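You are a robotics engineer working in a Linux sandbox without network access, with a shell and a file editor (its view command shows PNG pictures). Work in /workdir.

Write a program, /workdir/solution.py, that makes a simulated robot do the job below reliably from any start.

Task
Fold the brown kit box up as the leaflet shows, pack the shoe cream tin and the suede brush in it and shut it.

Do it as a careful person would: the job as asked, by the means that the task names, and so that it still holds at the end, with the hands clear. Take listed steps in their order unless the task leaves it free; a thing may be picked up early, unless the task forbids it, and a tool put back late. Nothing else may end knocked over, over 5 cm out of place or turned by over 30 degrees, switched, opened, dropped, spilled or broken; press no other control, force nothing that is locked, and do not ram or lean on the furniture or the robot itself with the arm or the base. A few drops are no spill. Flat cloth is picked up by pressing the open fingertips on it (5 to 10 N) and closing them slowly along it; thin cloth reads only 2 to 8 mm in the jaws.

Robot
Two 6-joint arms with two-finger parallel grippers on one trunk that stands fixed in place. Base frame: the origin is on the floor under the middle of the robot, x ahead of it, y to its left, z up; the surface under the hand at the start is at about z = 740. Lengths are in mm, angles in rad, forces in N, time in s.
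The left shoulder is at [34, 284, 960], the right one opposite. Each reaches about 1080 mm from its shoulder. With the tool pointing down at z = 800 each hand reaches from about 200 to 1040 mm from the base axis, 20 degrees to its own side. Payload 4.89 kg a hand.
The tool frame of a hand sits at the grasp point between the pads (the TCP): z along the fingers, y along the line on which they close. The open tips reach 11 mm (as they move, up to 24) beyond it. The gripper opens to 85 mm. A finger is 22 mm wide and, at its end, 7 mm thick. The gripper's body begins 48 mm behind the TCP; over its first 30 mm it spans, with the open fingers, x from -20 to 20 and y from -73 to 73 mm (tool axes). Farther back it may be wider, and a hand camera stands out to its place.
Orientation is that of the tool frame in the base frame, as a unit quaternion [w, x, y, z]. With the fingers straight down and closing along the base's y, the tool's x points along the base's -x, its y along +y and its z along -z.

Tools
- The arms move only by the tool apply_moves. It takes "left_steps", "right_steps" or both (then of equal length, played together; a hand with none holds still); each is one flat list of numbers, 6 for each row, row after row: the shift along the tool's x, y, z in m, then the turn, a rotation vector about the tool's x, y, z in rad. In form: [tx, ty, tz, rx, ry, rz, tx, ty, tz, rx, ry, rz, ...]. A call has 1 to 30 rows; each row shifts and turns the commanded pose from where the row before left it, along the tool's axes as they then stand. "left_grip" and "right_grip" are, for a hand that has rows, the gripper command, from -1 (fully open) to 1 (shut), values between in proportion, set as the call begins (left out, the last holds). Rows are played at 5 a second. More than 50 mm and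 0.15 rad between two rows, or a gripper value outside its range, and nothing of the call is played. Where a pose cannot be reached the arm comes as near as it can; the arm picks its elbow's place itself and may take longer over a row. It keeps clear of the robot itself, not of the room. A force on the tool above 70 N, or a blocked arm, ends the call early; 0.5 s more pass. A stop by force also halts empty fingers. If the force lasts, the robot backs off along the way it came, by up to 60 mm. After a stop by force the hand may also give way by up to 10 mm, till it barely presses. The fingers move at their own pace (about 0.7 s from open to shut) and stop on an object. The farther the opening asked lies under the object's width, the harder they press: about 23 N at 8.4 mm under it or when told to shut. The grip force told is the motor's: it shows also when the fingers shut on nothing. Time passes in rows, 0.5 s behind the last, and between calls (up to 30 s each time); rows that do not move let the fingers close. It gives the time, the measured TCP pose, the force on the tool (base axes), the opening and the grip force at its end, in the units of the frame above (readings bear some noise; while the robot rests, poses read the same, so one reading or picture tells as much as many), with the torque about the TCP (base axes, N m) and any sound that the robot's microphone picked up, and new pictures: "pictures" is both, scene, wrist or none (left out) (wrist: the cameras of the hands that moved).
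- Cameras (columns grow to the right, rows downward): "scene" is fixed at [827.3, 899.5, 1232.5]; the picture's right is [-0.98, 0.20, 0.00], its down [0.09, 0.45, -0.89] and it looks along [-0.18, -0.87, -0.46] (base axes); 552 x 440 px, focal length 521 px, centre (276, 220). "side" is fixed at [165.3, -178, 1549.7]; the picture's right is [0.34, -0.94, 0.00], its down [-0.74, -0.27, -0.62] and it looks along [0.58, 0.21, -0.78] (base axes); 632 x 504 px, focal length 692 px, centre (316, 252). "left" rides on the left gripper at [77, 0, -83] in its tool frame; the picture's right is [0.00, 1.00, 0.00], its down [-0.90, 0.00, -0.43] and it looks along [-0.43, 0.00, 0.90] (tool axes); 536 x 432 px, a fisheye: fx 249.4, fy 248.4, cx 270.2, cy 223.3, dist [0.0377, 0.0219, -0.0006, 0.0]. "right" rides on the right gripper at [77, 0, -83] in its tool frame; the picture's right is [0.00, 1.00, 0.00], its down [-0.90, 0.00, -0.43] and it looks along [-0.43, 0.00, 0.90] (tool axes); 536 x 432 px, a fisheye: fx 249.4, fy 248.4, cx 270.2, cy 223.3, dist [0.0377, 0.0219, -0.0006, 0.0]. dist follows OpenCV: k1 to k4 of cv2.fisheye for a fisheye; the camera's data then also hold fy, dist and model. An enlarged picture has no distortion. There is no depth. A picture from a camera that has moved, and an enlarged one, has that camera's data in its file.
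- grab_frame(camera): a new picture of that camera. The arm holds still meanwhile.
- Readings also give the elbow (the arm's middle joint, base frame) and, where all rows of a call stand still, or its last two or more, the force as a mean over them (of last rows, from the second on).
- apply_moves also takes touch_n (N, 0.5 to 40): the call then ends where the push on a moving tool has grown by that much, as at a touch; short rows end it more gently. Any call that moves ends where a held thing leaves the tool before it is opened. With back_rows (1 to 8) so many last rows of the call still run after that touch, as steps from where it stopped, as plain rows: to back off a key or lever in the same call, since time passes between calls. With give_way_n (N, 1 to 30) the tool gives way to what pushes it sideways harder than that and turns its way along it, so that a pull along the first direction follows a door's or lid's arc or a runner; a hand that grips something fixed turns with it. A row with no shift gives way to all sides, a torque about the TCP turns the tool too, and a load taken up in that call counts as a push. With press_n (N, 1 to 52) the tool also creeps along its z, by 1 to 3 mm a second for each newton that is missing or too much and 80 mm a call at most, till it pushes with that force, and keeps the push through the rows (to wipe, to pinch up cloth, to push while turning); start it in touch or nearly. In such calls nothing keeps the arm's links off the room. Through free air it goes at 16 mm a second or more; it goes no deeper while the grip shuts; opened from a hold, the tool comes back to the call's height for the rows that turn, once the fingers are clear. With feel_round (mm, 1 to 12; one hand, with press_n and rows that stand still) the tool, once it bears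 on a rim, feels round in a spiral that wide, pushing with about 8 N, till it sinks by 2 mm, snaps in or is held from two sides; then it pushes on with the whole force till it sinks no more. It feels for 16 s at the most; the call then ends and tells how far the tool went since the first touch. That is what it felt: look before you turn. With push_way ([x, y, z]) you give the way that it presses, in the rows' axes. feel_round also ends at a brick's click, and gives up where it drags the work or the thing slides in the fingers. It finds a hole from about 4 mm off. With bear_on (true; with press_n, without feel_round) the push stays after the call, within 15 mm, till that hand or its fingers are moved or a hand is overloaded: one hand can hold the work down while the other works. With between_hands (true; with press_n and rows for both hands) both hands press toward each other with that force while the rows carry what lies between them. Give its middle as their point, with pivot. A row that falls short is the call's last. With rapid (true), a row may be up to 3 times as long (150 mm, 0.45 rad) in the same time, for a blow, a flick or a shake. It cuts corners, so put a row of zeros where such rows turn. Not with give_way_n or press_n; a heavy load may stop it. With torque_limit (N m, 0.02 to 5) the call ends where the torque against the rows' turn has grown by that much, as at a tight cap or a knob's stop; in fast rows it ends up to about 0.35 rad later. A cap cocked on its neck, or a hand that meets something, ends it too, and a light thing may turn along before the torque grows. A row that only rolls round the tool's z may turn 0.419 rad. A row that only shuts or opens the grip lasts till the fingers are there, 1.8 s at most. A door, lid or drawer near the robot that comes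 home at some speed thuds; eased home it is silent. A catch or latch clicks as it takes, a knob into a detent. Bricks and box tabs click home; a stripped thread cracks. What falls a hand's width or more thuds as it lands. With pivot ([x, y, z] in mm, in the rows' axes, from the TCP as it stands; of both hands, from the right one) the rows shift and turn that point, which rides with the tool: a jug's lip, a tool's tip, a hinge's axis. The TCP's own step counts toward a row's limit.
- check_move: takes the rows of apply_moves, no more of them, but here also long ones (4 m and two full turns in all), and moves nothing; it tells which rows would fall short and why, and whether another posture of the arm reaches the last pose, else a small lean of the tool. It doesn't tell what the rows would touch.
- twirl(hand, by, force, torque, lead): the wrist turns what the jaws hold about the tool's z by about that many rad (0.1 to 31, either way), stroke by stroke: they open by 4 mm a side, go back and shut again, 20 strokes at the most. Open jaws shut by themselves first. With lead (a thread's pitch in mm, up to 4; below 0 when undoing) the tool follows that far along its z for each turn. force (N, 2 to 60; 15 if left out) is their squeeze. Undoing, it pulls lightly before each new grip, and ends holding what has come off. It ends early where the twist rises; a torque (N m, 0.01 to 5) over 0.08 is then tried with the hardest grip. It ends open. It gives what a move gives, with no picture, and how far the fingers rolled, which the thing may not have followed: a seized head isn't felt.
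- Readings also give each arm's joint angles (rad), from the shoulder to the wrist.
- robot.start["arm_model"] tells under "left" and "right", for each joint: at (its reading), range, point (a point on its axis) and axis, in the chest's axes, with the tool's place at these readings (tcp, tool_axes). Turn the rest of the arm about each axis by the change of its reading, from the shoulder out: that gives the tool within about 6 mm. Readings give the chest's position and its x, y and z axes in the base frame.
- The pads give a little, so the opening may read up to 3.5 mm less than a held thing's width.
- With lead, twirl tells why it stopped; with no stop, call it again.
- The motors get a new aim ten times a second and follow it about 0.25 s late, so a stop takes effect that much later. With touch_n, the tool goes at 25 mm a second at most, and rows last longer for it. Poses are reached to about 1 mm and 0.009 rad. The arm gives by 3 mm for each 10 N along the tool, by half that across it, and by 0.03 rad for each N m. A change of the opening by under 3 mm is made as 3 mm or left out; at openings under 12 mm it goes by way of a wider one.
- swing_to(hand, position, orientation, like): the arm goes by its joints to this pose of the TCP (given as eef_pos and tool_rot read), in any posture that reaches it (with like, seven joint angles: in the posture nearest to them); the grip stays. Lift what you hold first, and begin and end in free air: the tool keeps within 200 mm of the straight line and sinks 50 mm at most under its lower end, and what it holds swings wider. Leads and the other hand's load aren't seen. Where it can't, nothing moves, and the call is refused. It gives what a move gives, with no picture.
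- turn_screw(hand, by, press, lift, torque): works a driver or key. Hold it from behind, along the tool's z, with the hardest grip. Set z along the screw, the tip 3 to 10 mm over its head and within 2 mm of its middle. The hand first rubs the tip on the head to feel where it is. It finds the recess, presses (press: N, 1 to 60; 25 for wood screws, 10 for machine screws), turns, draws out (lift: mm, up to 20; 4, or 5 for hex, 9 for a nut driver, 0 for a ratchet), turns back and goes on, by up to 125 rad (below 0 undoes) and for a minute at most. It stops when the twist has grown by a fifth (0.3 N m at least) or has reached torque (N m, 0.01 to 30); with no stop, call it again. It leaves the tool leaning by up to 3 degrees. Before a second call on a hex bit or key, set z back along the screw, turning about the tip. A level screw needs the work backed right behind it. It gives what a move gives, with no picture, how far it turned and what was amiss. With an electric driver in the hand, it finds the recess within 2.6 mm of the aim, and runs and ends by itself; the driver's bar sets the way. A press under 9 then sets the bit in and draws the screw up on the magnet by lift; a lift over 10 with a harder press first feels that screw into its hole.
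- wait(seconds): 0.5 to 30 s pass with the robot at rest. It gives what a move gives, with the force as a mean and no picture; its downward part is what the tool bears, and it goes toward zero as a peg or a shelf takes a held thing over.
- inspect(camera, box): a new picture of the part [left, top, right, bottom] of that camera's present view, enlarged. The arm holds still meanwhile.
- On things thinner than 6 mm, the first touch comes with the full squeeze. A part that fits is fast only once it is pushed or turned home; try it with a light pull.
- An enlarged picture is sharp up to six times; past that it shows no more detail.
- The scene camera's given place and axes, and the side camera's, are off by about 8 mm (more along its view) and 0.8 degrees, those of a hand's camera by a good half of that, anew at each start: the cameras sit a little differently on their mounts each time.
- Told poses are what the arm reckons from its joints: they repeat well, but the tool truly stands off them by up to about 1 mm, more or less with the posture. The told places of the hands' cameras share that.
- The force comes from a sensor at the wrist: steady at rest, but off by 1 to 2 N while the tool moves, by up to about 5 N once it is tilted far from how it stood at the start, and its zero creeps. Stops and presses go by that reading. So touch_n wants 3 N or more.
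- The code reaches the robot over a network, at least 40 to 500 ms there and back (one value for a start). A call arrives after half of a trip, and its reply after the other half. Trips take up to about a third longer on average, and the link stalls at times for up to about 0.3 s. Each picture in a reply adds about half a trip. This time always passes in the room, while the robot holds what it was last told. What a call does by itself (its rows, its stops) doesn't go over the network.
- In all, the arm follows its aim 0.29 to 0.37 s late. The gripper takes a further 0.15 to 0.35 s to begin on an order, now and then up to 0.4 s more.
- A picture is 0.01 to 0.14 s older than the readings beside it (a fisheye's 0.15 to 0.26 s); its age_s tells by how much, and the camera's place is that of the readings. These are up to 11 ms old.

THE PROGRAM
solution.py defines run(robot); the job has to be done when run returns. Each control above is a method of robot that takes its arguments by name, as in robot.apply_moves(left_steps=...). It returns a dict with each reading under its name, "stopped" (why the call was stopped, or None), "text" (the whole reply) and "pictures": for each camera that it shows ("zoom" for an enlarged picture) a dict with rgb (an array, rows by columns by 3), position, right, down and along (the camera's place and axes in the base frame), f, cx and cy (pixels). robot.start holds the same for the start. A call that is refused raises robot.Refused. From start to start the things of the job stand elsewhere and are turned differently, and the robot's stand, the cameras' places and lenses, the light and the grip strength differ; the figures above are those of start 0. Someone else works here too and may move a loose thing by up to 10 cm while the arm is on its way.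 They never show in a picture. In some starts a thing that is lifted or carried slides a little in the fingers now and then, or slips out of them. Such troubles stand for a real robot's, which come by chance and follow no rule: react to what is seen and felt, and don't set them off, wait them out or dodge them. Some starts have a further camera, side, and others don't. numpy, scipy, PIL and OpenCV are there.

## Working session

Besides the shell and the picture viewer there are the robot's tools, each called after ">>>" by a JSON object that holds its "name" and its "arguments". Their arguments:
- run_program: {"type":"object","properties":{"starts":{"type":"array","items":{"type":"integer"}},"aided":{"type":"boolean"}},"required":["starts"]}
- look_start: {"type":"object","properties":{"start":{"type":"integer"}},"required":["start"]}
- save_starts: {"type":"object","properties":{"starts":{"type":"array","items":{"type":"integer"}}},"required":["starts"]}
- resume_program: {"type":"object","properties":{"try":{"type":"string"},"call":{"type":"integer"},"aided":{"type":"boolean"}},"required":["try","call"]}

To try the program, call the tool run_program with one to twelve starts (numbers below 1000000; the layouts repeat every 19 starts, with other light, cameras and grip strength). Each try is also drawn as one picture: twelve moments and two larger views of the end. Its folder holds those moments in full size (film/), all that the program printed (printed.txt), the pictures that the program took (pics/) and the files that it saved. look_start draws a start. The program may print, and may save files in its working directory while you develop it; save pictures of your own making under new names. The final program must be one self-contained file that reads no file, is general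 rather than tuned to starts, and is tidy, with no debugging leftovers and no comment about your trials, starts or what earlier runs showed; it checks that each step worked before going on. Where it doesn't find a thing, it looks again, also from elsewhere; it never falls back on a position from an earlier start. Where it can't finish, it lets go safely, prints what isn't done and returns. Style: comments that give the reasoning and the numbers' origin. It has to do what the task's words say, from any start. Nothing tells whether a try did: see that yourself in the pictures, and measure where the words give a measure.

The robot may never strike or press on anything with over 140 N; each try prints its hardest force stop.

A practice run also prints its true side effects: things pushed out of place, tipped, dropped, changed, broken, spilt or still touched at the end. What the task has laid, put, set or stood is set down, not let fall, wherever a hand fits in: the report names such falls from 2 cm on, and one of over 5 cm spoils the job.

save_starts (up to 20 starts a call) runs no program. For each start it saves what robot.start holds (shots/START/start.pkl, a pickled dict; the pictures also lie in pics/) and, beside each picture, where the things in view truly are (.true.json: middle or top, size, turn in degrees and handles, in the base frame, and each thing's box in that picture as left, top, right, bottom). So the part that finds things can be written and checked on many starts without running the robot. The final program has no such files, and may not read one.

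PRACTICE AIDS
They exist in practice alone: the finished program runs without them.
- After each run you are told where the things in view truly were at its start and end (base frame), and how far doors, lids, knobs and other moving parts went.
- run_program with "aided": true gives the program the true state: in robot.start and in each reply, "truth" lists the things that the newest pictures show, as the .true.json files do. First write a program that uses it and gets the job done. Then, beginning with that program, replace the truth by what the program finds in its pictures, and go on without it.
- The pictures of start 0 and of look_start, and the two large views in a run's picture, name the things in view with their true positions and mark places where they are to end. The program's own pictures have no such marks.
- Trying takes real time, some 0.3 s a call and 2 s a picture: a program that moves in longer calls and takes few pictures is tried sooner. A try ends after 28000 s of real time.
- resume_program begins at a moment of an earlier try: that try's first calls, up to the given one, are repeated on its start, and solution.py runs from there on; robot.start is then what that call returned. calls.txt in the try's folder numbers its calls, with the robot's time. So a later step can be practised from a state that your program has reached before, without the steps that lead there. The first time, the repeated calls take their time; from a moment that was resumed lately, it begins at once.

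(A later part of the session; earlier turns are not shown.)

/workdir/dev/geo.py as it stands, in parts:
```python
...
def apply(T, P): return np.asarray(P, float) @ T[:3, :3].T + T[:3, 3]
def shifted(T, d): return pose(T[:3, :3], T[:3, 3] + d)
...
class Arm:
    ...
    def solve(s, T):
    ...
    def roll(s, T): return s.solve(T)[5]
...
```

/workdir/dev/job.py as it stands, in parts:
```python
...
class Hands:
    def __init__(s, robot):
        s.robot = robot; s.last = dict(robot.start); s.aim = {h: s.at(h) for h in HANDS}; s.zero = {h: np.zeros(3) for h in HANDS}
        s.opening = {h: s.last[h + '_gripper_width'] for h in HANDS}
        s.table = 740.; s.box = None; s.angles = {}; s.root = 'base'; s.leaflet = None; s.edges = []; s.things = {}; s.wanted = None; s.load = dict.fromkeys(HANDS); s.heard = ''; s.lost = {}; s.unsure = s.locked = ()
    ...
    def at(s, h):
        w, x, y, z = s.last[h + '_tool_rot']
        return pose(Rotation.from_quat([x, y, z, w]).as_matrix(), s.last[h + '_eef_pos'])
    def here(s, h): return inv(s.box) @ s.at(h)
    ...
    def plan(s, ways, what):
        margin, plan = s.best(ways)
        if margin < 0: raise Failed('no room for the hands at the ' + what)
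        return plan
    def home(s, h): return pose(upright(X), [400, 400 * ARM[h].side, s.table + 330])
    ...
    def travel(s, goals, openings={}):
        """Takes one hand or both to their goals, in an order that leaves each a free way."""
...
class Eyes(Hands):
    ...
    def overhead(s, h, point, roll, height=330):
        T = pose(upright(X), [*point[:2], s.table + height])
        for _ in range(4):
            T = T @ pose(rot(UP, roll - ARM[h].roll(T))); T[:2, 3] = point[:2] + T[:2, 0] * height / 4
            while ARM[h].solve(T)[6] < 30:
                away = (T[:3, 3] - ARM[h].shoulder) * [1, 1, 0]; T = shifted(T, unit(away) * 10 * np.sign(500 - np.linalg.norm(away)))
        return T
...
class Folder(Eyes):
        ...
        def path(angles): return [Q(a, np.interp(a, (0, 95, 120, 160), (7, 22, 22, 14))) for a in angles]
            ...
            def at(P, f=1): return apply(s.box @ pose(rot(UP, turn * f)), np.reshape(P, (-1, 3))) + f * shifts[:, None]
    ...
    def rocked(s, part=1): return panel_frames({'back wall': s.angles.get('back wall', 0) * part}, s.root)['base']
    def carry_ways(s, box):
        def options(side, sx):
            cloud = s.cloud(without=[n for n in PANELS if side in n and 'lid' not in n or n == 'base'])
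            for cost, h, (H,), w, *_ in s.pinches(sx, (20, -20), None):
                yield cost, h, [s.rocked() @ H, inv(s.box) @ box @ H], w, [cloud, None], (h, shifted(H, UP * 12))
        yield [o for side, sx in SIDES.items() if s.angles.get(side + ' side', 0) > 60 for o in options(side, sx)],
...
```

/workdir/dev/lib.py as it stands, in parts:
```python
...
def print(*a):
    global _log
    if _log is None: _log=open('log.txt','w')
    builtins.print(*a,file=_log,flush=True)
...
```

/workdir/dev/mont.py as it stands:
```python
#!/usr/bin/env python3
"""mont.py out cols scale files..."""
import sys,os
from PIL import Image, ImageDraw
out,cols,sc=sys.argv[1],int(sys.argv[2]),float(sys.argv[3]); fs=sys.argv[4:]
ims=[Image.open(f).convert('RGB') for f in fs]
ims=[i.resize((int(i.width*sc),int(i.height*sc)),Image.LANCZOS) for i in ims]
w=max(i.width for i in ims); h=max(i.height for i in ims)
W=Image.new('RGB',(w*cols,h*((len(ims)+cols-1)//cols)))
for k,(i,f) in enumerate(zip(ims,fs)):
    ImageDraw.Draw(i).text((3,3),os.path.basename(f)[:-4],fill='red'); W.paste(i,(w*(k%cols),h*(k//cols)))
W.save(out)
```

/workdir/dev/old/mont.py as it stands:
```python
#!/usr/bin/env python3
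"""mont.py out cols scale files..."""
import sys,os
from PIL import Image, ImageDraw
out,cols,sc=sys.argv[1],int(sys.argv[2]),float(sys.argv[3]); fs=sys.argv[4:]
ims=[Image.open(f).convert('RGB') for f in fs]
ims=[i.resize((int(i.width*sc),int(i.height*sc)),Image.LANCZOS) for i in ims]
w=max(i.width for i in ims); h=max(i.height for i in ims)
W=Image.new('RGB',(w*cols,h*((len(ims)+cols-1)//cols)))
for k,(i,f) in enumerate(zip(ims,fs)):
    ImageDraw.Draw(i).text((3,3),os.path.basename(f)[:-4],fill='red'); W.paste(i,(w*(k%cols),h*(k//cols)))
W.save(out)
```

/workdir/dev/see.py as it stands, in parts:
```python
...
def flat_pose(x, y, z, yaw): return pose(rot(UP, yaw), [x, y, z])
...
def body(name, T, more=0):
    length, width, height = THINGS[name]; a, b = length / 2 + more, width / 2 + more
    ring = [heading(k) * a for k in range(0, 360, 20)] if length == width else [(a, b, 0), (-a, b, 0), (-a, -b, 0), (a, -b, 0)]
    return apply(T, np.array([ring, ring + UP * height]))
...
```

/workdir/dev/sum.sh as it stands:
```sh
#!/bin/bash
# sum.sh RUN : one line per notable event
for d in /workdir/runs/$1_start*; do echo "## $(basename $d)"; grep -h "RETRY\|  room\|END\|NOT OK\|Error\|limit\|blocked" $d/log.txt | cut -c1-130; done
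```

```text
truly, at the start (base frame, mm): brown kit box middle [630.0, 25.0, 741.0], turned -69.0 degrees; shoe cream tin middle [416.0, -151.0, 750.0], turned -99.0 degrees; brown kit box inside top [631.0, 26.0, 743.0], turned -69.0 degrees; suede brush middle [484.0, -266.0, 752.0], turned 136.0 degrees; brown kit box left side middle [586.0, 140.0, 741.0], turned to 0.0 degrees (shut 90.0, open 0.0); brown kit box left back ear middle [686.0, 177.0, 741.0], turned to 0.0 degrees (shut 90.0, open 0.0); brown kit box right front ear middle [573.0, -127.0, 741.0], turned to -0.0 degrees (shut 90.0, open 0.0); brown kit box left front ear middle [486.0, 101.0, 741.0], turned to -0.0 degrees (shut 90.0, open 0.0); brown kit box back wall middle [730.0, 64.0, 741.0], turned to -0.0 degrees (shut 90.0, open 0.0); brown kit box front wall middle [529.0, -13.0, 741.0], turned to -0.0 degrees (shut 90.0, open 0.0); brown kit box right side middle [673.0, -89.0, 741.0], turned to 0.0 degrees (shut 90.0, open 0.0); brown kit box wall top middle [502.0, -23.0, 741.0], turned to -0.0 degrees (shut 90.0, open 0.0); brown kit box left lid wing middle [789.0, 205.0, 741.0], turned to 0.0 degrees (shut 90.0, open 0.0); brown kit box inner wall middle [476.0, -33.0, 741.0], turned to -0.0 degrees (shut 90.0, open 0.0); brown kit box lid middle [825.0, 100.0, 741.0], turned to 0.0 degrees (shut 90.0, open 0.0); leaflet middle [902.0, -233.0, 873.0], turned -134.0 degrees
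truly, at the end (base frame, mm): brown kit box middle [621.0, 22.0, 741.0], turned -70.0 degrees; shoe cream tin middle [607.0, 58.0, 753.0], turned -19.0 degrees; brown kit box inside top [623.0, 23.0, 743.0], turned -70.0 degrees; suede brush middle [635.0, -21.0, 755.0], turned 20.0 degrees; brown kit box wall top middle [548.0, -5.0, 793.0], turned to 89.9 degrees (shut 90.0, open 0.0); brown kit box lid flap middle [556.0, -2.0, 781.0], turned to 89.7 degrees (shut 90.0, open 0.0); brown kit box front wall middle [545.0, -6.0, 767.0], turned to 89.4 degrees (shut 90.0, open 0.0); brown kit box inner wall middle [551.0, -3.0, 767.0], turned to 89.3 degrees (shut 90.0, open 0.0); brown kit box lid middle [629.0, 25.0, 797.0], turned to 89.2 degrees (shut 90.0, open 0.0); brown kit box left front ear middle [525.0, 58.0, 767.0], turned to 89.6 degrees (shut 90.0, open 0.0); brown kit box right front ear middle [571.0, -67.0, 766.0], turned to 89.6 degrees (shut 90.0, open 0.0); brown kit box back wall middle [699.0, 51.0, 767.0], turned to 87.2 degrees (shut 90.0, open 0.0); brown kit box left back ear middle [672.0, 113.0, 767.0], turned to 89.5 degrees (shut 90.0, open 0.0); brown kit box right back ear middle [718.0, -14.0, 766.0], turned to 89.5 degrees (shut 90.0, open 0.0); brown kit box left lid wing middle [593.0, 110.0, 778.0], turned to 89.2 degrees (shut 90.0, open 0.0); brown kit box right lid wing middle [656.0, -63.0, 778.0], turned to 89.6 degrees (shut 90.0, open 0.0)
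truly, parts that move: brown kit box left side turns from 90 (shut) to 0 (open) degrees: 0 at the start, 0 to 143.9 on the way, 90.2 at the end; brown kit box left back ear turns from 90 (shut) to 0 (open) degrees: 0 at the start, -20.9 to 162.6 on the way, 89.5 at the end; brown kit box right front ear turns from 90 (shut) to 0 (open) degrees: -0 at the start, -14.8 to 162.1 on the way, 89.6 at the end; brown kit box left front ear turns from 90 (shut) to 0 (open) degrees: -0 at the start, -20.9 to 161.9 on the way, 89.6 at the end; brown kit box back wall turns from 90 (shut) to 0 (open) degrees: -0 at the start, -0 to 90.5 on the way, 87.2 at the end; brown kit box front wall turns from 90 (shut) to 0 (open) degrees: -0 at the start, -0 to 91.2 on the way, 89.4 at the end; brown kit box right side turns from 90 (shut) to 0 (open) degrees: 0 at the start, 0 to 141.7 on the way, 91.3 at the end; brown kit box wall top turns from 90 (shut) to 0 (open) degrees: -0 at the start, -0 to 98.2 on the way, 89.9 at the end

start 4: the program ran to its end; ended at 925 s after 396 calls; force stops 0; side effects: none; picture: runs/050_start4/film.png
truly, at the start (base frame, mm): brown kit box middle [746.0, 65.0, 741.0], turned -41.0 degrees; shoe cream tin middle [542.0, -84.0, 750.0], turned -118.0 degrees; brown kit box inside top [747.0, 66.0, 743.0], turned -41.0 degrees; suede brush middle [559.0, -184.0, 752.0], turned 67.0 degrees; brown kit box left side middle [653.0, 145.0, 741.0], turned to 0.0 degrees (shut 90.0, open 0.0); brown kit box inner wall middle [638.0, -60.0, 741.0], turned to -0.0 degrees (shut 90.0, open 0.0); brown kit box left back ear middle [723.0, 225.0, 741.0], turned to 0.0 degrees (shut 90.0, open 0.0); brown kit box wall top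 middle [657.0, -38.0, 741.0], turned to -0.0 degrees (shut 90.0, open 0.0); brown kit box left front ear middle [583.0, 63.0, 741.0], turned to -0.0 degrees (shut 90.0, open 0.0); brown kit box front wall middle [676.0, -16.0, 741.0], turned to -0.0 degrees (shut 90.0, open 0.0); brown kit box right front ear middle [768.0, -96.0, 741.0], turned to -0.0 degrees (shut 90.0, open 0.0); brown kit box left lid wing middle [800.0, 299.0, 741.0], turned to 0.0 degrees (shut 90.0, open 0.0); brown kit box back wall middle [816.0, 146.0, 741.0], turned to -0.0 degrees (shut 90.0, open 0.0); brown kit box lid middle [882.0, 223.0, 741.0], turned to 0.0 degrees (shut 90.0, open 0.0)
truly, at the end (base frame, mm): brown kit box middle [717.0, -39.0, 741.0], turned 1.0 degrees; shoe cream tin middle [681.0, -40.0, 753.0], turned 96.0 degrees; brown kit box inside top [717.0, -38.0, 743.0], turned 1.0 degrees; suede brush middle [765.0, -37.0, 755.0], turned -89.0 degrees; brown kit box wall top middle [718.0, -118.0, 793.0], turned to 90.4 degrees (shut 90.0, open 0.0); brown kit box lid flap middle [718.0, -110.0, 775.0], turned to 88.2 degrees (shut 90.0, open 0.0); brown kit box front wall middle [718.0, -121.0, 767.0], turned to 89.4 degrees (shut 90.0, open 0.0); brown kit box inner wall middle [718.0, -114.0, 767.0], turned to 88.8 degrees (shut 90.0, open 0.0); brown kit box right front ear middle [786.0, -117.0, 767.0], turned to 89.6 degrees (shut 90.0, open 0.0); brown kit box lid middle [717.0, -32.0, 794.0], turned to 91.2 degrees (shut 90.0, open 0.0); brown kit box left front ear middle [652.0, -119.0, 766.0], turned to 89.6 degrees (shut 90.0, open 0.0); brown kit box back wall middle [716.0, 43.0, 767.0], turned to 87.4 degrees (shut 90.0, open 0.0); brown kit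 box right back ear middle [785.0, 40.0, 767.0], turned to 89.4 degrees (shut 90.0, open 0.0); brown kit box left back ear middle [649.0, 38.0, 766.0], turned to 89.5 degrees (shut 90.0, open 0.0); brown kit box right lid wing middle [810.0, -35.0, 775.0], turned to 89.3 degrees (shut 90.0, open 0.0); brown kit box left lid wing middle [625.0, -37.0, 775.0], turned to 89.8 degrees (shut 90.0, open 0.0)
truly, parts that move: brown kit box left side turns from 90 (shut) to 0 (open) degrees: 0 at the start, 0 to 143.8 on the way, 91.2 at the end; brown kit box inner wall turns from 90 (shut) to 0 (open) degrees: -0 at the start, -0 to 109.5 on the way, 88.8 at the end; brown kit box left back ear turns from 90 (shut) to 0 (open) degrees: 0 at the start, -20.6 to 160.2 on the way, 89.5 at the end; brown kit box wall top turns from 90 (shut) to 0 (open) degrees: -0 at the start, -0 to 98.2 on the way, 90.4 at the end; brown kit box left front ear turns from 90 (shut) to 0 (open) degrees: -0 at the start, -20.6 to 163.8 on the way, 89.6 at the end; brown kit box front wall turns from 90 (shut) to 0 (open) degrees: -0 at the start, -0 to 91.3 on the way, 89.4 at the end; brown kit box right front ear turns from 90 (shut) to 0 (open) degrees: -0 at the start, -12.1 to 162 on the way, 89.6 at the end; brown kit box left lid wing turns from 90 (shut) to 0 (open) degrees: 0 at the start, 0 to 163.3 on the way, 89.8 at the end

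start 10: the program ran to its end; ended at 847 s after 316 calls; force stops 0; side effects: none; picture: runs/050_start10/film.png
truly, at the start (base frame, mm): brown kit box middle [652.0, 113.0, 741.0], turned -13.0 degrees; shoe cream tin middle [443.0, -56.0, 750.0], turned -157.0 degrees; brown kit box inside top [653.0, 115.0, 743.0], turned -13.0 degrees; suede brush middle [498.0, -171.0, 752.0], turned 35.0 degrees; brown kit box back wall middle [677.0, 218.0, 741.0], turned to -0.0 degrees (shut 90.0, open 0.0); brown kit box left back ear middle [558.0, 245.0, 741.0], turned to 0.0 degrees (shut 90.0, open 0.0); brown kit box lid middle [700.0, 317.0, 741.0], turned to -0.0 degrees (shut 90.0, open 0.0); brown kit box left lid wing middle [592.0, 346.0, 741.0], turned to 0.0 degrees (shut 90.0, open 0.0); brown kit box right back ear middle [795.0, 189.0, 741.0], turned to 0.0 degrees (shut 90.0, open 0.0); brown kit box left side middle [533.0, 141.0, 741.0], turned to 0.0 degrees (shut 90.0, open 0.0); brown kit box right lid wing middle [810.0, 294.0, 741.0], turned to 0.0 degrees (shut 90.0, open 0.0); brown kit box right side middle [771.0, 85.0, 741.0], turned to 0.0 degrees (shut 90.0, open 0.0); brown kit box lid flap middle [722.0, 412.0, 741.0], turned to 0.0 degrees (shut 90.0, open 0.0); brown kit box inner wall middle [614.0, -47.0, 741.0], turned to -0.0 degrees (shut 90.0, open 0.0); brown kit box wall top middle [621.0, -19.0, 741.0], turned to -0.0 degrees (shut 90.0, open 0.0); brown kit box front wall middle [628.0, 9.0, 741.0], turned to -0.0 degrees (shut 90.0, open 0.0)
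truly, at the end (base frame, mm): brown kit box middle [649.0, 122.0, 783.0], turned -14.0 degrees; shoe cream tin middle [443.0, -56.0, 750.0], turned -157.0 degrees; brown kit box inside top [649.0, 125.0, 783.0], turned -14.0 degrees; suede brush middle [498.0, -171.0, 752.0], turned 35.0 degrees; brown kit box lid middle [697.0, 315.0, 742.0], turned to -0.3 degrees (shut 90.0, open 0.0); brown kit box right lid wing middle [786.0, 296.0, 761.0], turned to 91.7 degrees (shut 90.0, open 0.0); brown kit box lid flap middle [720.0, 409.0, 742.0], turned to 0.2 degrees (shut 90.0, open 0.0); brown kit box back wall middle [672.0, 216.0, 742.0], turned to 30.5 degrees (shut 90.0, open 0.0); brown kit box right back ear middle [735.0, 186.0, 765.0], turned to 85.9 degrees (shut 90.0, open 0.0); brown kit box left lid wing middle [589.0, 345.0, 742.0], turned to 1.2 degrees (shut 90.0, open 0.0); brown kit box left back ear middle [602.0, 217.0, 765.0], turned to 88.9 degrees (shut 90.0, open 0.0); brown kit box right side middle [746.0, 112.0, 805.0], turned to 89.2 degrees (shut 90.0, open 0.0); brown kit box left side middle [558.0, 158.0, 805.0], turned to 90.1 degrees (shut 90.0, open 0.0); brown kit box wall top middle [638.0, 82.0, 866.0], turned to 90.4 degrees (shut 90.0, open 0.0); brown kit box inner wall middle [636.0, 73.0, 843.0], turned to 88.8 degrees (shut 90.0, open 0.0); brown kit box front wall middle [635.0, 66.0, 846.0], turned to 89.4 degrees (shut 90.0, open 0.0)
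truly, parts that move: brown kit box back wall turns from 90 (shut) to 0 (open) degrees: -0 at the start, -0 to 87 on the way, 30.5 at the end; brown kit box left back ear turns from 90 (shut) to 0 (open) degrees: 0 at the start, -18.9 to 161.8 on the way, 88.9 at the end; brown kit box lid turns from 90 (shut) to 0 (open) degrees: -0 at the start, -0.3 to 0.6 on the way, -0.3 at the end; brown kit box left lid wing turns from 90 (shut) to 0 (open) degrees: 0 at the start, 0 to 1.2 on the way, 1.2 at the end; brown kit box right back ear turns from 90 (shut) to 0 (open) degrees: 0 at the start, -14.2 to 161.4 on the way, 85.9 at the end; brown kit box left side turns from 90 (shut) to 0 (open) degrees: 0 at the start, 0 to 143.1 on the way, 90.1 at the end; brown kit box right lid wing turns from 90 (shut) to 0 (open) degrees: 0 at the start, 0 to 165.8 on the way, 91.7 at the end; brown kit box right side turns from 90 (shut) to 0 (open) degrees: 0 at the start, 0 to 141.5 on the way, 89.2 at the end
not ok 10 left lid wing in

start 12: the program ran to its end; ended at 878 s after 378 calls; force stops 0; side effects: none; picture: runs/050_start12/film.png
truly, at the start (base frame, mm): brown kit box middle [662.0, 108.0, 741.0], turned -55.0 degrees; shoe cream tin middle [406.0, -55.0, 750.0], turned -131.0 degrees; brown kit box inside top [663.0, 109.0, 743.0], turned -55.0 degrees; suede brush middle [493.0, -112.0, 752.0], turned 170.0 degrees; brown kit box right front ear middle [644.0, -54.0, 741.0], turned to -0.0 degrees (shut 90.0, open 0.0); brown kit box inner wall middle [527.0, 14.0, 741.0], turned to -0.0 degrees (shut 90.0, open 0.0); brown kit box wall top middle [551.0, 30.0, 741.0], turned to -0.0 degrees (shut 90.0, open 0.0); brown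 kit box front wall middle [574.0, 46.0, 741.0], turned to -0.0 degrees (shut 90.0, open 0.0); brown kit box left back ear middle [680.0, 269.0, 741.0], turned to 0.0 degrees (shut 90.0, open 0.0); leaflet middle [843.0, -141.0, 873.0], turned -150.0 degrees; brown kit box left lid wing middle [772.0, 321.0, 741.0], turned to 0.0 degrees (shut 90.0, open 0.0); brown kit box right side middle [732.0, 8.0, 741.0], turned to 0.0 degrees (shut 90.0, open 0.0); brown kit box left side middle [592.0, 208.0, 741.0], turned to 0.0 degrees (shut 90.0, open 0.0); brown kit box left front ear middle [504.0, 146.0, 741.0], turned to -0.0 degrees (shut 90.0, open 0.0); brown kit box back wall middle [750.0, 169.0, 741.0], turned to -0.0 degrees (shut 90.0, open 0.0); brown kit box lid middle [834.0, 228.0, 741.0], turned to 0.0 degrees (shut 90.0, open 0.0)
truly, at the end (base frame, mm): brown kit box middle [637.0, 123.0, 741.0], turned -54.0 degrees; shoe cream tin middle [616.0, 154.0, 753.0], turned -34.0 degrees; brown kit box inside top [638.0, 124.0, 743.0], turned -54.0 degrees; suede brush middle [664.0, 87.0, 755.0], turned -143.0 degrees; brown kit box wall top middle [574.0, 77.0, 793.0], turned to 89.6 degrees (shut 90.0, open 0.0); brown kit box lid flap middle [580.0, 81.0, 772.0], turned to 89.6 degrees (shut 90.0, open 0.0); brown kit box front wall middle [571.0, 75.0, 767.0], turned to 89.4 degrees (shut 90.0, open 0.0); brown kit box inner wall middle [577.0, 79.0, 767.0], turned to 89.6 degrees (shut 90.0, open 0.0); brown kit box right front ear middle [614.0, 22.0, 767.0], turned to 89.6 degrees (shut 90.0, open 0.0); brown kit box left front ear middle [534.0, 131.0, 766.0], turned to 89.6 degrees (shut 90.0, open 0.0); brown kit box lid middle [641.0, 127.0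, 793.0], turned to 90.4 degrees (shut 90.0, open 0.0); brown kit box back wall middle [703.0, 172.0, 767.0], turned to 89.4 degrees (shut 90.0, open 0.0); brown kit box right back ear middle [741.0, 115.0, 767.0], turned to 89.6 degrees (shut 90.0, open 0.0); brown kit box left back ear middle [660.0, 224.0, 766.0], turned to 89.6 degrees (shut 90.0, open 0.0); brown kit box left lid wing middle [585.0, 198.0, 773.0], turned to 92.1 degrees (shut 90.0, open 0.0); brown kit box right lid wing middle [693.0, 50.0, 773.0], turned to 89.8 degrees (shut 90.0, open 0.0)
truly, parts that move: brown kit box right front ear turns from 90 (shut) to 0 (open) degrees: -0 at the start, -16.3 to 163.2 on the way, 89.6 at the end; brown kit box inner wall turns from 90 (shut) to 0 (open) degrees: -0 at the start, -0 to 108.8 on the way, 89.6 at the end; brown kit box wall top turns from 90 (shut) to 0 (open) degrees: -0 at the start, -0.1 to 98.6 on the way, 89.6 at the end; brown kit box front wall turns from 90 (shut) to 0 (open) degrees: -0 at the start, -0 to 91.4 on the way, 89.4 at the end; brown kit box left back ear turns from 90 (shut) to 0 (open) degrees: 0 at the start, -25.1 to 168 on the way, 89.6 at the end; brown kit box left lid wing turns from 90 (shut) to 0 (open) degrees: 0 at the start, 0 to 165.5 on the way, 92.1 at the end; brown kit box right side turns from 90 (shut) to 0 (open) degrees: 0 at the start, 0 to 142.2 on the way, 89.2 at the end; brown kit box left side turns from 90 (shut) to 0 (open) degrees: 0 at the start, 0 to 145.5 on the way, 91.3 at the end
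```

```bash
cd /workdir; dev/sum.sh 050
```

```text
## 050_start0
  room -99 13.88
  room -33.46 11.9
END 394 t=994 BW=87 FW=89 IW=89 LBE=90 LFE=90 LW=91 LID=91 FLAP=88 RBE=89 RFE=90 WT=90
## 050_start1
 RETRY suede brush packed: the suede brush is not in the jaws
 RETRY shoe cream tin packed: the shoe cream tin is not in the jaws
END 423 t=1065 BW=87 FW=89 IW=90 LBE=90 LFE=90 LW=91 LID=91 FLAP=88 RBE=90 RFE=90 RW=92 WT=90
## 050_start10
 RETRY left lid wing in: not yet
 RETRY left lid wing in: not yet
 RETRY left lid wing in: not yet
    if s.retries>s.most: raise SystemError('too many retries')
SystemError: too many retries
NOT OK left lid wing in
END 316 t=844 BW=30 FW=89 IW=89 LBE=89 LW=1 LS=90 LID=-0 FLAP=0 RBE=86 RW=92 RS=89 WT=90
## 050_start12
  room 5.14 19.8
  room 9.59 13.59
END 378 t=878 BW=89 FW=89 IW=90 LBE=90 LFE=90 LW=92 LID=90 FLAP=90 RBE=90 RFE=90 RW=90 WT=90
## 050_start13
  room -26.72 11.9
END 379 t=837 BW=88 FW=89 IW=90 LBE=90 LFE=90 LW=91 LS=90 LID=92 FLAP=88 RBE=90 RFE=90 RW=90 WT=90
## 050_start14
END 366 t=826 BW=89 FW=89 IW=89 LBE=90 LFE=90 LW=91 LID=91 FLAP=89 RBE=90 RFE=90 RW=89 WT=90
## 050_start15
  room 0.69 15.93
  room 7.07 11.9
END 394 t=989 BW=89 FW=89 IW=90 LBE=90 LFE=90 LW=91 LID=90 FLAP=90 RBE=90 RFE=90 RW=92 WT=89
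## 050_start16
  room 4.52 18.66
  room -26.72 11.9
END 388 t=910 BW=88 FW=89 IW=89 LBE=90 LFE=90 LW=92 LID=93 FLAP=86 RBE=90 RFE=90 RW=91 WT=90
## 050_start17
 RETRY tray set down: not yet
END 391 t=883 BW=87 FW=89 IW=90 LBE=90 LFE=90 LW=90 LID=90 FLAP=89 RBE=89 RFE=90 RW=90 WT=89
## 050_start18
 RETRY things found: no free way for the hands
 RETRY things found: no free way for the hands
 RETRY things found: no free way for the hands
    if s.retries>s.most: raise SystemError('too many retries')
SystemError: too many retries
NOT OK things found
END 67 t=246 BW=-0 FW=-0 IW=-0 LBE=0 LFE=-0 LW=0 LS=0 LID=-0 FLAP=0 RBE=0 RW=0 WT=-0
## 050_start3
END 396 t=921 BW=87 FW=89 IW=89 LBE=90 LFE=90 LW=89 LID=89 FLAP=90 RBE=90 RFE=90 RW=90 WT=90
## 050_start4
  room -99 18.59
  room -99 11.9
END 396 t=924 BW=87 FW=89 IW=89 LBE=90 LFE=90 LW=90 LID=91 FLAP=88 RBE=89 RFE=90 RW=89 WT=90
```

```bash
cd /workdir; cp dev/job.py bak/job_050.py; cp dev/see.py bak/see_050.py
head -12 runs/050_start18/log.txt | cut -c1-150; sed -n '/== 10/,/RETRY/p' runs/050_start10/log.txt | cut -c1-140; grep -A8 RETRY runs/050_start10/log.txt | grep "pry:2[45]\|plan" | cut -c1-120 | head; grep -B7 -A4 RETRY runs/050_start1/log.txt | cut -c1-140
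```

```text
== 0 things found @0 t=0 cpu=1
 RETRY things found: no free way for the hands
 RETRY things found: no free way for the hands
 RETRY things found: no free way for the hands
Traceback (most recent call last):
  File "/workdir/dev/job.py", line 533, in attempt
    if step.act(): return True
       ~~~~~~~~^^
  File "/workdir/dev/job.py", line 175, in survey
    views = s.tour(apply(box, [0, 40, 0]), (-110, 0, 110)) + [s.grab('scene')]
            ~~~~~~^^^^^^^^^^^^^^^^^^^^^^^^^^^^^^^^^^^^^^^^
  File "/workdir/dev/job.py", line 165, in tour
== 10 left lid wing in @237 t=646 cpu=56
 plan left lid wing 22 [('l', ''), ('r', 27)]
  look 0.16 [0.53 0.85 0.   0.17]
  look 0.74 [0.3  0.46 0.   0.13]
 [243] LOOK l (-1.1,-2.5,-0.3) d(0.5,1.4,0.3) 
 [244] hold:237 R(20.2,220.3,7.0) F(0.5,0.2,-0.3)   d(0.5,1.3,0.3)
 [245] bear:235 R(19.7,219.4,1.6) F(0.6,4.3,29.3)   d(0.5,1.4,0.3)
 [246] pry:245 L(-154.0,210.2,8.6) F(-0.3,0.1,-0.1)   d(0.5,1.4,0.3)
 [247] pry:246 L(-153.9,209.6,-3.1) F(0.4,0.0,0.1)   d(0.5,1.4,0.3)
 [248] pry:249 L(-147.1,209.9,1.9) F(-0.1,0.3,-0.2)   d(0.5,1.4,0.3)
 [249] pry:253 L(-146.5,210.0,2.3) F(-6.3,0.1,0.0)   d(0.5,1.4,0.3)
 [250] pry:253 L(-146.1,209.9,2.4) F(-11.4,0.6,0.8)   d(0.5,1.4,0.3)
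 [251] pry:253 L(-146.2,210.0,2.1) F(-12.8,0.7,0.7)   d(0.5,1.4,0.3)
 [252] pry:255 L(-133.6,209.4,23.6) F(0.6,0.1,0.3)   d(0.5,1.4,0.3)
 [253] pry:256 L(-151.6,209.0,8.5) F(0.4,0.6,0.1)   d(0.5,1.4,0.3)
 [254] crease:276 L(-133.4,209.0,17.1) F(-0.0,0.5,-0.4)   d(0.5,1.4,0.3)
 [255] crease:277 L(-74.6,208.8,11.5) F(0.5,0.1,0.0)   d(0.6,1.2,0.4)
 [256] crease:278 L(-74.7,208.8,11.5) F(0.4,-0.2,-0.2)   d(0.6,1.2,0.4)
 [257] crease:279 L(-131.7,208.8,72.1) F(0.5,0.4,-0.7)   d(0.6,1.2,0.4)
  look 0.48 [0.55 0.45 0.   0.16]
 [261] LOOK l (-0.4,0.2,0.2) d(0.4,-0.5,0.1) BW=31/31 LW=-2/1
 RETRY left lid wing in: not yet
 plan left lid wing 20 [('r', ''), ('l', 38)]
 [273] pry:245 R(-153.7,219.7,7.9) F(0.1,-0.6,0.0)   d(0.5,-1.5,0.3)
 plan left lid wing 19 [('r', ''), ('l', 38)]
== 13 suede brush packed @306 t=743 cpu=70
 plan suede brush 12 [('r', 0)]
 [309] pack:444 R(139.3,-243.3,39.5) F(-0.1,-0.7,0.3) w52  d(-0.2,1.2,-0.2)
 [310] pack:446 R(139.1,-243.3,3.7) F(-0.0,-0.4,0.2) w52  d(-0.2,1.2,-0.2)
 [311] pack:447 R(139.0,-243.3,3.8) F(-0.2,-0.5,0.5) w30  d(-0.2,1.2,-0.2)
  ![312] stopped in row 5 (right hand): the held thing left the tool; the commanded pose is now the measured  
 [312] pack:449 R(139.1,-242.7,74.2) F(0.0,-0.5,-0.7)   d(-0.2,1.2,-0.2)
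 RETRY suede brush packed: the suede brush is not in the jaws
  look 0.27 [1.41 0.89 0.   0.18]
 [316] LOOK b (-0.6,0.7,-0.1) d(0.4,0.5,-0.1) 
 plan suede brush 12 [('r', 0)]
 [335] pack:444 R(143.0,-240.1,37.7) F(0.1,0.1,0.2) w52  d(0.4,0.6,-0.1)
--
  tray shoe cream tin 0.15 [220.88 264.99] 0.0
== 14 shoe cream tin packed @349 t=857 cpu=81
 plan shoe cream tin 22 [('r', 0)]
 [352] pack:444 R(31.0,-273.7,36.6) F(0.3,-0.4,-0.2) w76  d(0.4,1.0,-0.2)
 [353] pack:446 R(30.9,-273.2,0.6) F(0.0,0.0,-0.3) w76  d(0.4,1.0,-0.2)
 [354] pack:447 R(30.9,-273.3,0.6) F(-0.2,-0.3,-0.4)   d(0.4,1.0,-0.2)
 [355] pack:449 R(30.9,-273.8,70.9) F(-0.1,0.1,-0.6)   d(0.4,1.0,-0.2)
 RETRY shoe cream tin packed: the shoe cream tin is not in the jaws
  look 0.45 [0.82 0.58 0.   0.23]
 [359] LOOK b (0.2,0.6,0.0) d(0.2,0.4,-0.2) 
 plan shoe cream tin 22 [('r', 0)]
 [379] pack:444 R(61.9,-228.8,33.8) F(-0.0,0.1,0.2) w76  d(0.2,0.4,-0.2)
```

```bash
cd /workdir; grep -h "  tray" runs/050_start{0,1,3,13,14}/log.txt | awk '{printf "%s %s %s %s %s %s | ", $2,$(NF-4),$(NF-3),$(NF-2),$(NF-1),$NF; if(NR%4==0)print ""}' | cut -c1-200; grep -B6 -A3 RETRY runs/050_start17/log.txt | cut -c1-140; grep -m1 "^==" runs/050_start10/log.txt; grep "^== 10" runs/050_start10/log.txt
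```

```text
suede 0.6 [ 2.33 -0.16] 179.43 | suede 0.6 [ 2.33 -0.16] 179.43 | shoe tin 0.15 [190.94 98.67] 0.0 | shoe tin 0.14 [105.44 137.67] 0.0 | 
suede [ 0.78 -0.7 ] 179.43 | suede [ 0.78 -0.7 ] 179.43 | shoe [ 5.38 -5.5 ] -140.39 | shoe [ 5.38 -5.5 ] -140.39 | 
suede brush 0.57 [-0.32 0.72] -179.75 | suede brush 0.6 [1.75 1.21] -179.75 | shoe tin 0.11 [220.88 266.49] 0.0 | shoe tin 0.15 [220.88 264.99] 0.0 | 
suede 0.59 [ 0.82 -0.18] -179.75 | suede 0.64 [ 0.82 -0.18] -179.75 | shoe tin 0.1 [-94.6 -1.21] -91.8 | shoe tin 0.12 [-96.05 0.34] -91.8 | 
suede brush 0.52 [-3.89 -2.45] 0.06 | suede brush 0.64 [-3.38 -1.04] 0.06 | shoe tin 0.17 [235.19 255.03] 0.0 | shoe tin 0.21 [239.69 256.53] 0.0 | 
suede brush 0.66 [-3.88 -1.02] 0.06 | suede brush 0.71 [-3.88 -1.02] 0.06 | shoe tin 0.09 [-96.81 -0.14] -80.05 | shoe [ -8.12 -19.6 ] -80.05 | 
suede brush 0.57 [-1.58 -4.05] -1.01 | suede brush 0.72 [-1.58 -4.05] -1.01 | shoe 0.2 [ 87.04 146.54] 0.0 | shoe 0.18 [ 84.04 149.54] 0.0 | 
suede brush 0.6 [-1.6 -3.88] -1.01 | suede brush 0.68 [-3.04 -3.44] -1.01 | shoe 0.11 [-92.16 2. ] -77.33 | shoe tin 0.15 [47.41 10.31] -77.33 | 
suede 0.59 [ 0.53 -1.49] 0.08 | suede brush 0.63 [-0.69 -0.61] 0.08 | shoe tin 0.15 [248.5 259.17] 0.0 | shoe tin 0.15 [248.5 259.17] 0.0 | 
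suede brush 0.58 [-1.27 -2.01] 0.08 | suede brush 0.58 [-2.48 -1.13] 0.08 | shoe tin 0.14 [-96.95 0.36] -95.86 | shoe 0.12 [ 61.18 -30.95] -95.86 | 
  ![298]  right hand out of reach, approached as far as the arm can: row 6 (row 6: joint 6 at its end (1 is at the shoul
 [298] carry:399 R(132.5,-451.2,272.5) F(-1.0,-0.1,0.3)   
 [299] carry:400 R(132.4,-451.3,272.6) F(-0.8,-0.3,0.3) w30  
 [300] carry:400 R(159.8,-433.1,418.1) F(-0.7,0.1,-0.2) w30  
  look 0.19 [0.75 1.36 0.   0.58]
 [303] LOOK l (-2.1,-1.2,-0.4)  
 RETRY tray set down: not yet
  look 0.19 [0.76 1.38 0.   0.59]
 [307] LOOK l (0.0,-0.2,0.0)  
 plan wall 22 [('r', 2)]
== 0 things found @0 t=0 cpu=1
== 10 left lid wing in @237 t=646 cpu=56
```

```bash
cd /workdir; awk '/RETRY/{n++} n==1' runs/050_start10/log.txt | grep "pry\|LOOK" | cut -c1-110 | head -12; grep "  table" runs/050_start10/log.txt | cut -c1-120; sed -n '/== 12/,/RETRY/p' runs/050_start17/log.txt | cut -c1-260 | head -8; sed -n '288,298p' runs/050_start17/calls.txt | cut -c1-160; ls runs/050_start1/pics/*.png | sed 's/.*\///' | tail -32 | tr '\n' ' '
```

```text
 [265] LOOK l (0.2,-0.1,-0.0) d(0.2,-0.4,0.1) 
 [270] LOOK l (-0.3,1.4,-0.2) d(0.4,-1.7,0.3) 
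 [273] pry:245 R(-153.7,219.7,7.9) F(0.1,-0.6,0.0)   d(0.5,-1.5,0.3)
 [274] pry:246 R(-153.7,220.7,-4.8) F(0.1,0.2,0.3)   d(0.5,-1.5,0.3)
 [275] pry:249 R(-146.7,220.1,1.1) F(-0.6,-0.1,-0.3)   d(0.5,-1.6,0.3)
 [276] pry:253 R(-146.5,220.6,0.8) F(-4.6,-0.6,0.9)   d(0.5,-1.6,0.3)
 [277] pry:253 R(-146.5,220.7,0.7) F(-9.3,-1.9,1.1)   d(0.5,-1.5,0.3)
 [278] pry:253 R(-146.4,220.7,0.7) F(-13.9,-2.9,1.5)   d(0.5,-1.5,0.3)
 [279] pry:255 R(-132.4,221.0,22.1) F(-0.7,0.3,-0.7)   d(0.5,-1.6,0.3)
 [280] pry:256 R(-149.1,220.5,7.1) F(0.6,0.2,-0.4)   d(0.5,-1.6,0.3)
 [288] LOOK l (-0.6,-1.0,-0.1) d(0.9,-0.6,0.4) BW=30/31 LW=-2/0
  table 740.2 d(-0.5,0.3,0.2) [[3.0, 135.0, -202.0], [3.0, 225.0, -153.0]] ['suede brush', 'shoe cream tin']
== 12 tray set down @279 t=593 cpu=63
 plan wall 22 [('r', 2)]
  ![280]  right hand out of reach, approached as far as the arm can: row 13 (row 13: joint 3 at its end (1 is at the sho
  look 0.49 [0.37 0.38 0.   0.17]
  look 0.51 [0.26 0.27 0.   0.11]
  look 0.32 [0.57 0.65 0.   0.16]
  look 0.51 [0.26 0.27 0.   0.11]
  look 0.35 [0.38 0.39 0.   0.2 ]
288 633.5 s apply_moves
289 634.4 s apply_moves
290 642.0 s apply_moves
291 648.0 s apply_moves
292 648.1 s grab_frame
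293 655.0 s apply_moves
294 661.0 s apply_moves
295 661.1 s grab_frame
296 663.1 s apply_moves
297 665.7 s apply_moves
298 667.7 s apply_moves
357_left.png 359_left.png 367_right.png 369_right.png 372_right.png 378_left.png 379_right.png 380_scene.png 385_left.png 386_right.png 387_scene.png 389_right.png 395_left.png 396_right.png 397_scene.png 402_left.png 404_left.png 411_right.png 413_right.png 417_right.png 423_left.png 424_right.png 425_scene.png 430_left.png 431_right.png 432_scene.png 436_left.png 437_right.png 438_scene.png 460_left.png 461_right.png 462_scene.png 
```

```bash
cd /workdir; python3 dev/mont.py tmp/m.png 4 0.6 runs/050_start1/pics/{389_right,395_left,396_right,411_right,417_right}.png runs/050_start10/film/10*.png runs/050_start17/film/08*.png $(ls runs/050_start10/pics/*left.png | tail -1); sed -n '/== 12/,/RETRY/p' runs/050_start17/log.txt | grep -v "  look" | cut -c1-330 | sed -n '3,12p'
```

```text
  ![280]  right hand out of reach, approached as far as the arm can: row 13 (row 13: joint 3 at its end (1 is at the sho
 [295] LOOK l (-1.8,-0.5,-0.2)  
  ![296]  right hand out of reach, approached as far as the arm can: row 2 (row 2: joint 6 at its end (1 is at the shoul
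 [296] carry:398 R(129.9,-451.3,289.3) F(0.0,-0.4,0.1) w85  
 [297] carry:398 R(130.1,-451.1,289.3) F(0.1,-0.3,0.2)   
  ![298]  right hand out of reach, approached as far as the arm can: row 6 (row 6: joint 6 at its end (1 is at the shoul
 [298] carry:399 R(132.5,-451.2,272.5) F(-1.0,-0.1,0.3)   
 [299] carry:400 R(132.4,-451.3,272.6) F(-0.8,-0.3,0.3) w30  
 [300] carry:400 R(159.8,-433.1,418.1) F(-0.7,0.1,-0.2) w30  
 [303] LOOK l (-2.1,-1.2,-0.4)  
```

View /workdir/tmp/m.png

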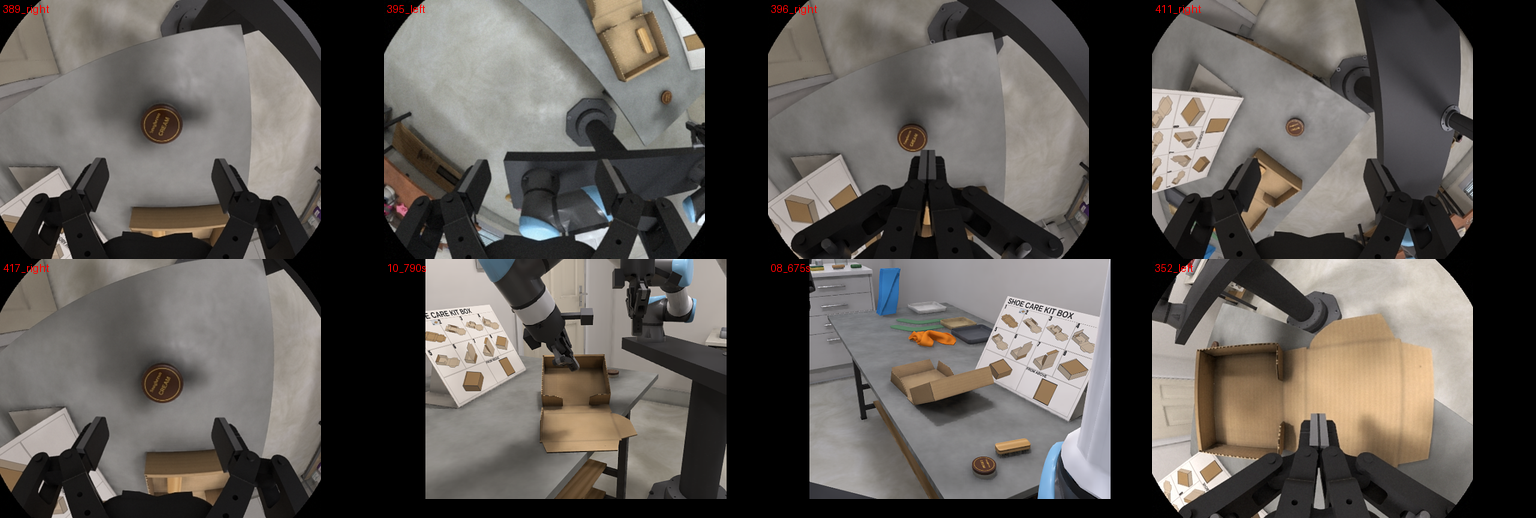

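```bash
cd /workdir/tmp; cat > off.py <<'E'
import sys,pickle; sys.path.insert(0,'/workdir/dev')
from job import *
def load(run,i):
    st=pickle.load(open(f'/workdir/runs/{run}/states.pkl','rb'))[i]
    s=Folder.__new__(Folder); s.__dict__.update(st); s.last={}
    def put(h,T):
        x,y,z,w=Rotation.from_matrix(T[:3,:3]).as_quat(); s.last[h+'_tool_rot']=[w,x,y,z]; s.last[h+'_eef_pos']=T[:3,3].copy(); s.last[h+'_gripper_width']=s.opening[h]; s.aim[h]=T
    for h in HANDS: put(h,s.aim[h])
    def follow(h,path,opening):
        print('follow',h,len(path),[(T[:3,3].round().astype(int).tolist(),round(ARM[h].solve(T)[5]),round(ARM[h].solve(T)[6])) for T in path[::max(1,len(path)//7)]+path[-1:]]); put(h,path[-1]); s.path=path
    s.follow=follow; s.put=put
    return s
E
python3 - <<'E'
from off import *
s=load('050_start17',12); print({h:(s.at(h)[:3,3].round(),round(ARM[h].roll(s.at(h))),round(ARM[h].solve(s.at(h))[6])) for h in HANDS})
h,H=s.plan(s.carry_ways(s.box),'w'); s.travel({h:s.box@s.rocked()@shifted(H,UP*60)},{h:45})
for T in s.path: print(round(ARM[h].solve(T)[6]),(T[:3,2]).round(2),end=' ')
s=load('050_start18',0); print()
for h in HANDS: s.put(h,s.home(h))
p=apply(flat_pose(480,155,740,31),[0,40,0])
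for h in HANDS:
    for r in (-110,0,110):
        T=s.overhead(h,p,r); o=ARM[OTHER[h]].body(s.home(OTHER[h]),85)[0]; print(h,r,T[:3,3].round(),round(gap(ARM[h].body(T,85)[0],o)))
E
grep -A22 "arm_model" /workdir/start0/*.txt 2>/dev/null | head -0; python3 - <<'E'
import pickle,glob,numpy as np
f=sorted(glob.glob('/workdir/shots/*/start.pkl'))[0]; m=pickle.load(open(f,'rb'))['arm_model']['right']
print([ (np.round(j['at'],2),np.round(j['range'],2).tolist()) for j in m['joints']] if 'joints' in m else m.keys())
E
```

```text
{'left': (array([812., 309., 955.]), 132, 125), 'right': (array([726., 200., 865.]), 32, 113)}
follow right 13 [([726, 200, 865], 32, 113), ([708, 195, 865], 28, 111), ([691, 190, 864], 24, 107), ([674, 185, 863], 20, 99), ([656, 180, 862], 16, 89), ([639, 175, 862], 12, 77), ([622, 170, 861], 8, 65), ([604, 165, 860], 4, 52), ([587, 160, 860], 0, 42), ([570, 155, 859], -5, 32), ([553, 150, 858], -9, 26), ([566, 165, 858], -9, 6), ([579, 181, 858], -8, -14), ([579, 181, 858], -8, -14)]
113 [ 0.29  0.35 -0.89] 111 [ 0.24  0.29 -0.93] 107 [ 0.18  0.22 -0.96] 99 [ 0.11  0.15 -0.98] 89 [ 0.04  0.07 -1.  ] 77 [-0.03 -0.01 -1.  ] 65 [-0.1  -0.09 -0.99] 52 [-0.17 -0.16 -0.97] 42 [-0.23 -0.24 -0.94] 32 [-0.29 -0.3  -0.91] 26 [-0.34 -0.36 -0.87] 6 [-0.34 -0.36 -0.87] -14 [-0.34 -0.36 -0.87] 
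left -110 [ 455.  107. 1070.] 333
left 0 [ 379.  208. 1070.] 425
left 110 [ 491.  265. 1070.] 403
right -110 [ 531.  148. 1070.] 158
right 0 [ 402.  130. 1070.] 139
right 110 [ 415.  259. 1070.] -6
dict_keys(['at', 'range', 'point', 'axis', 'slides', 'tcp', 'tool_axes'])
```

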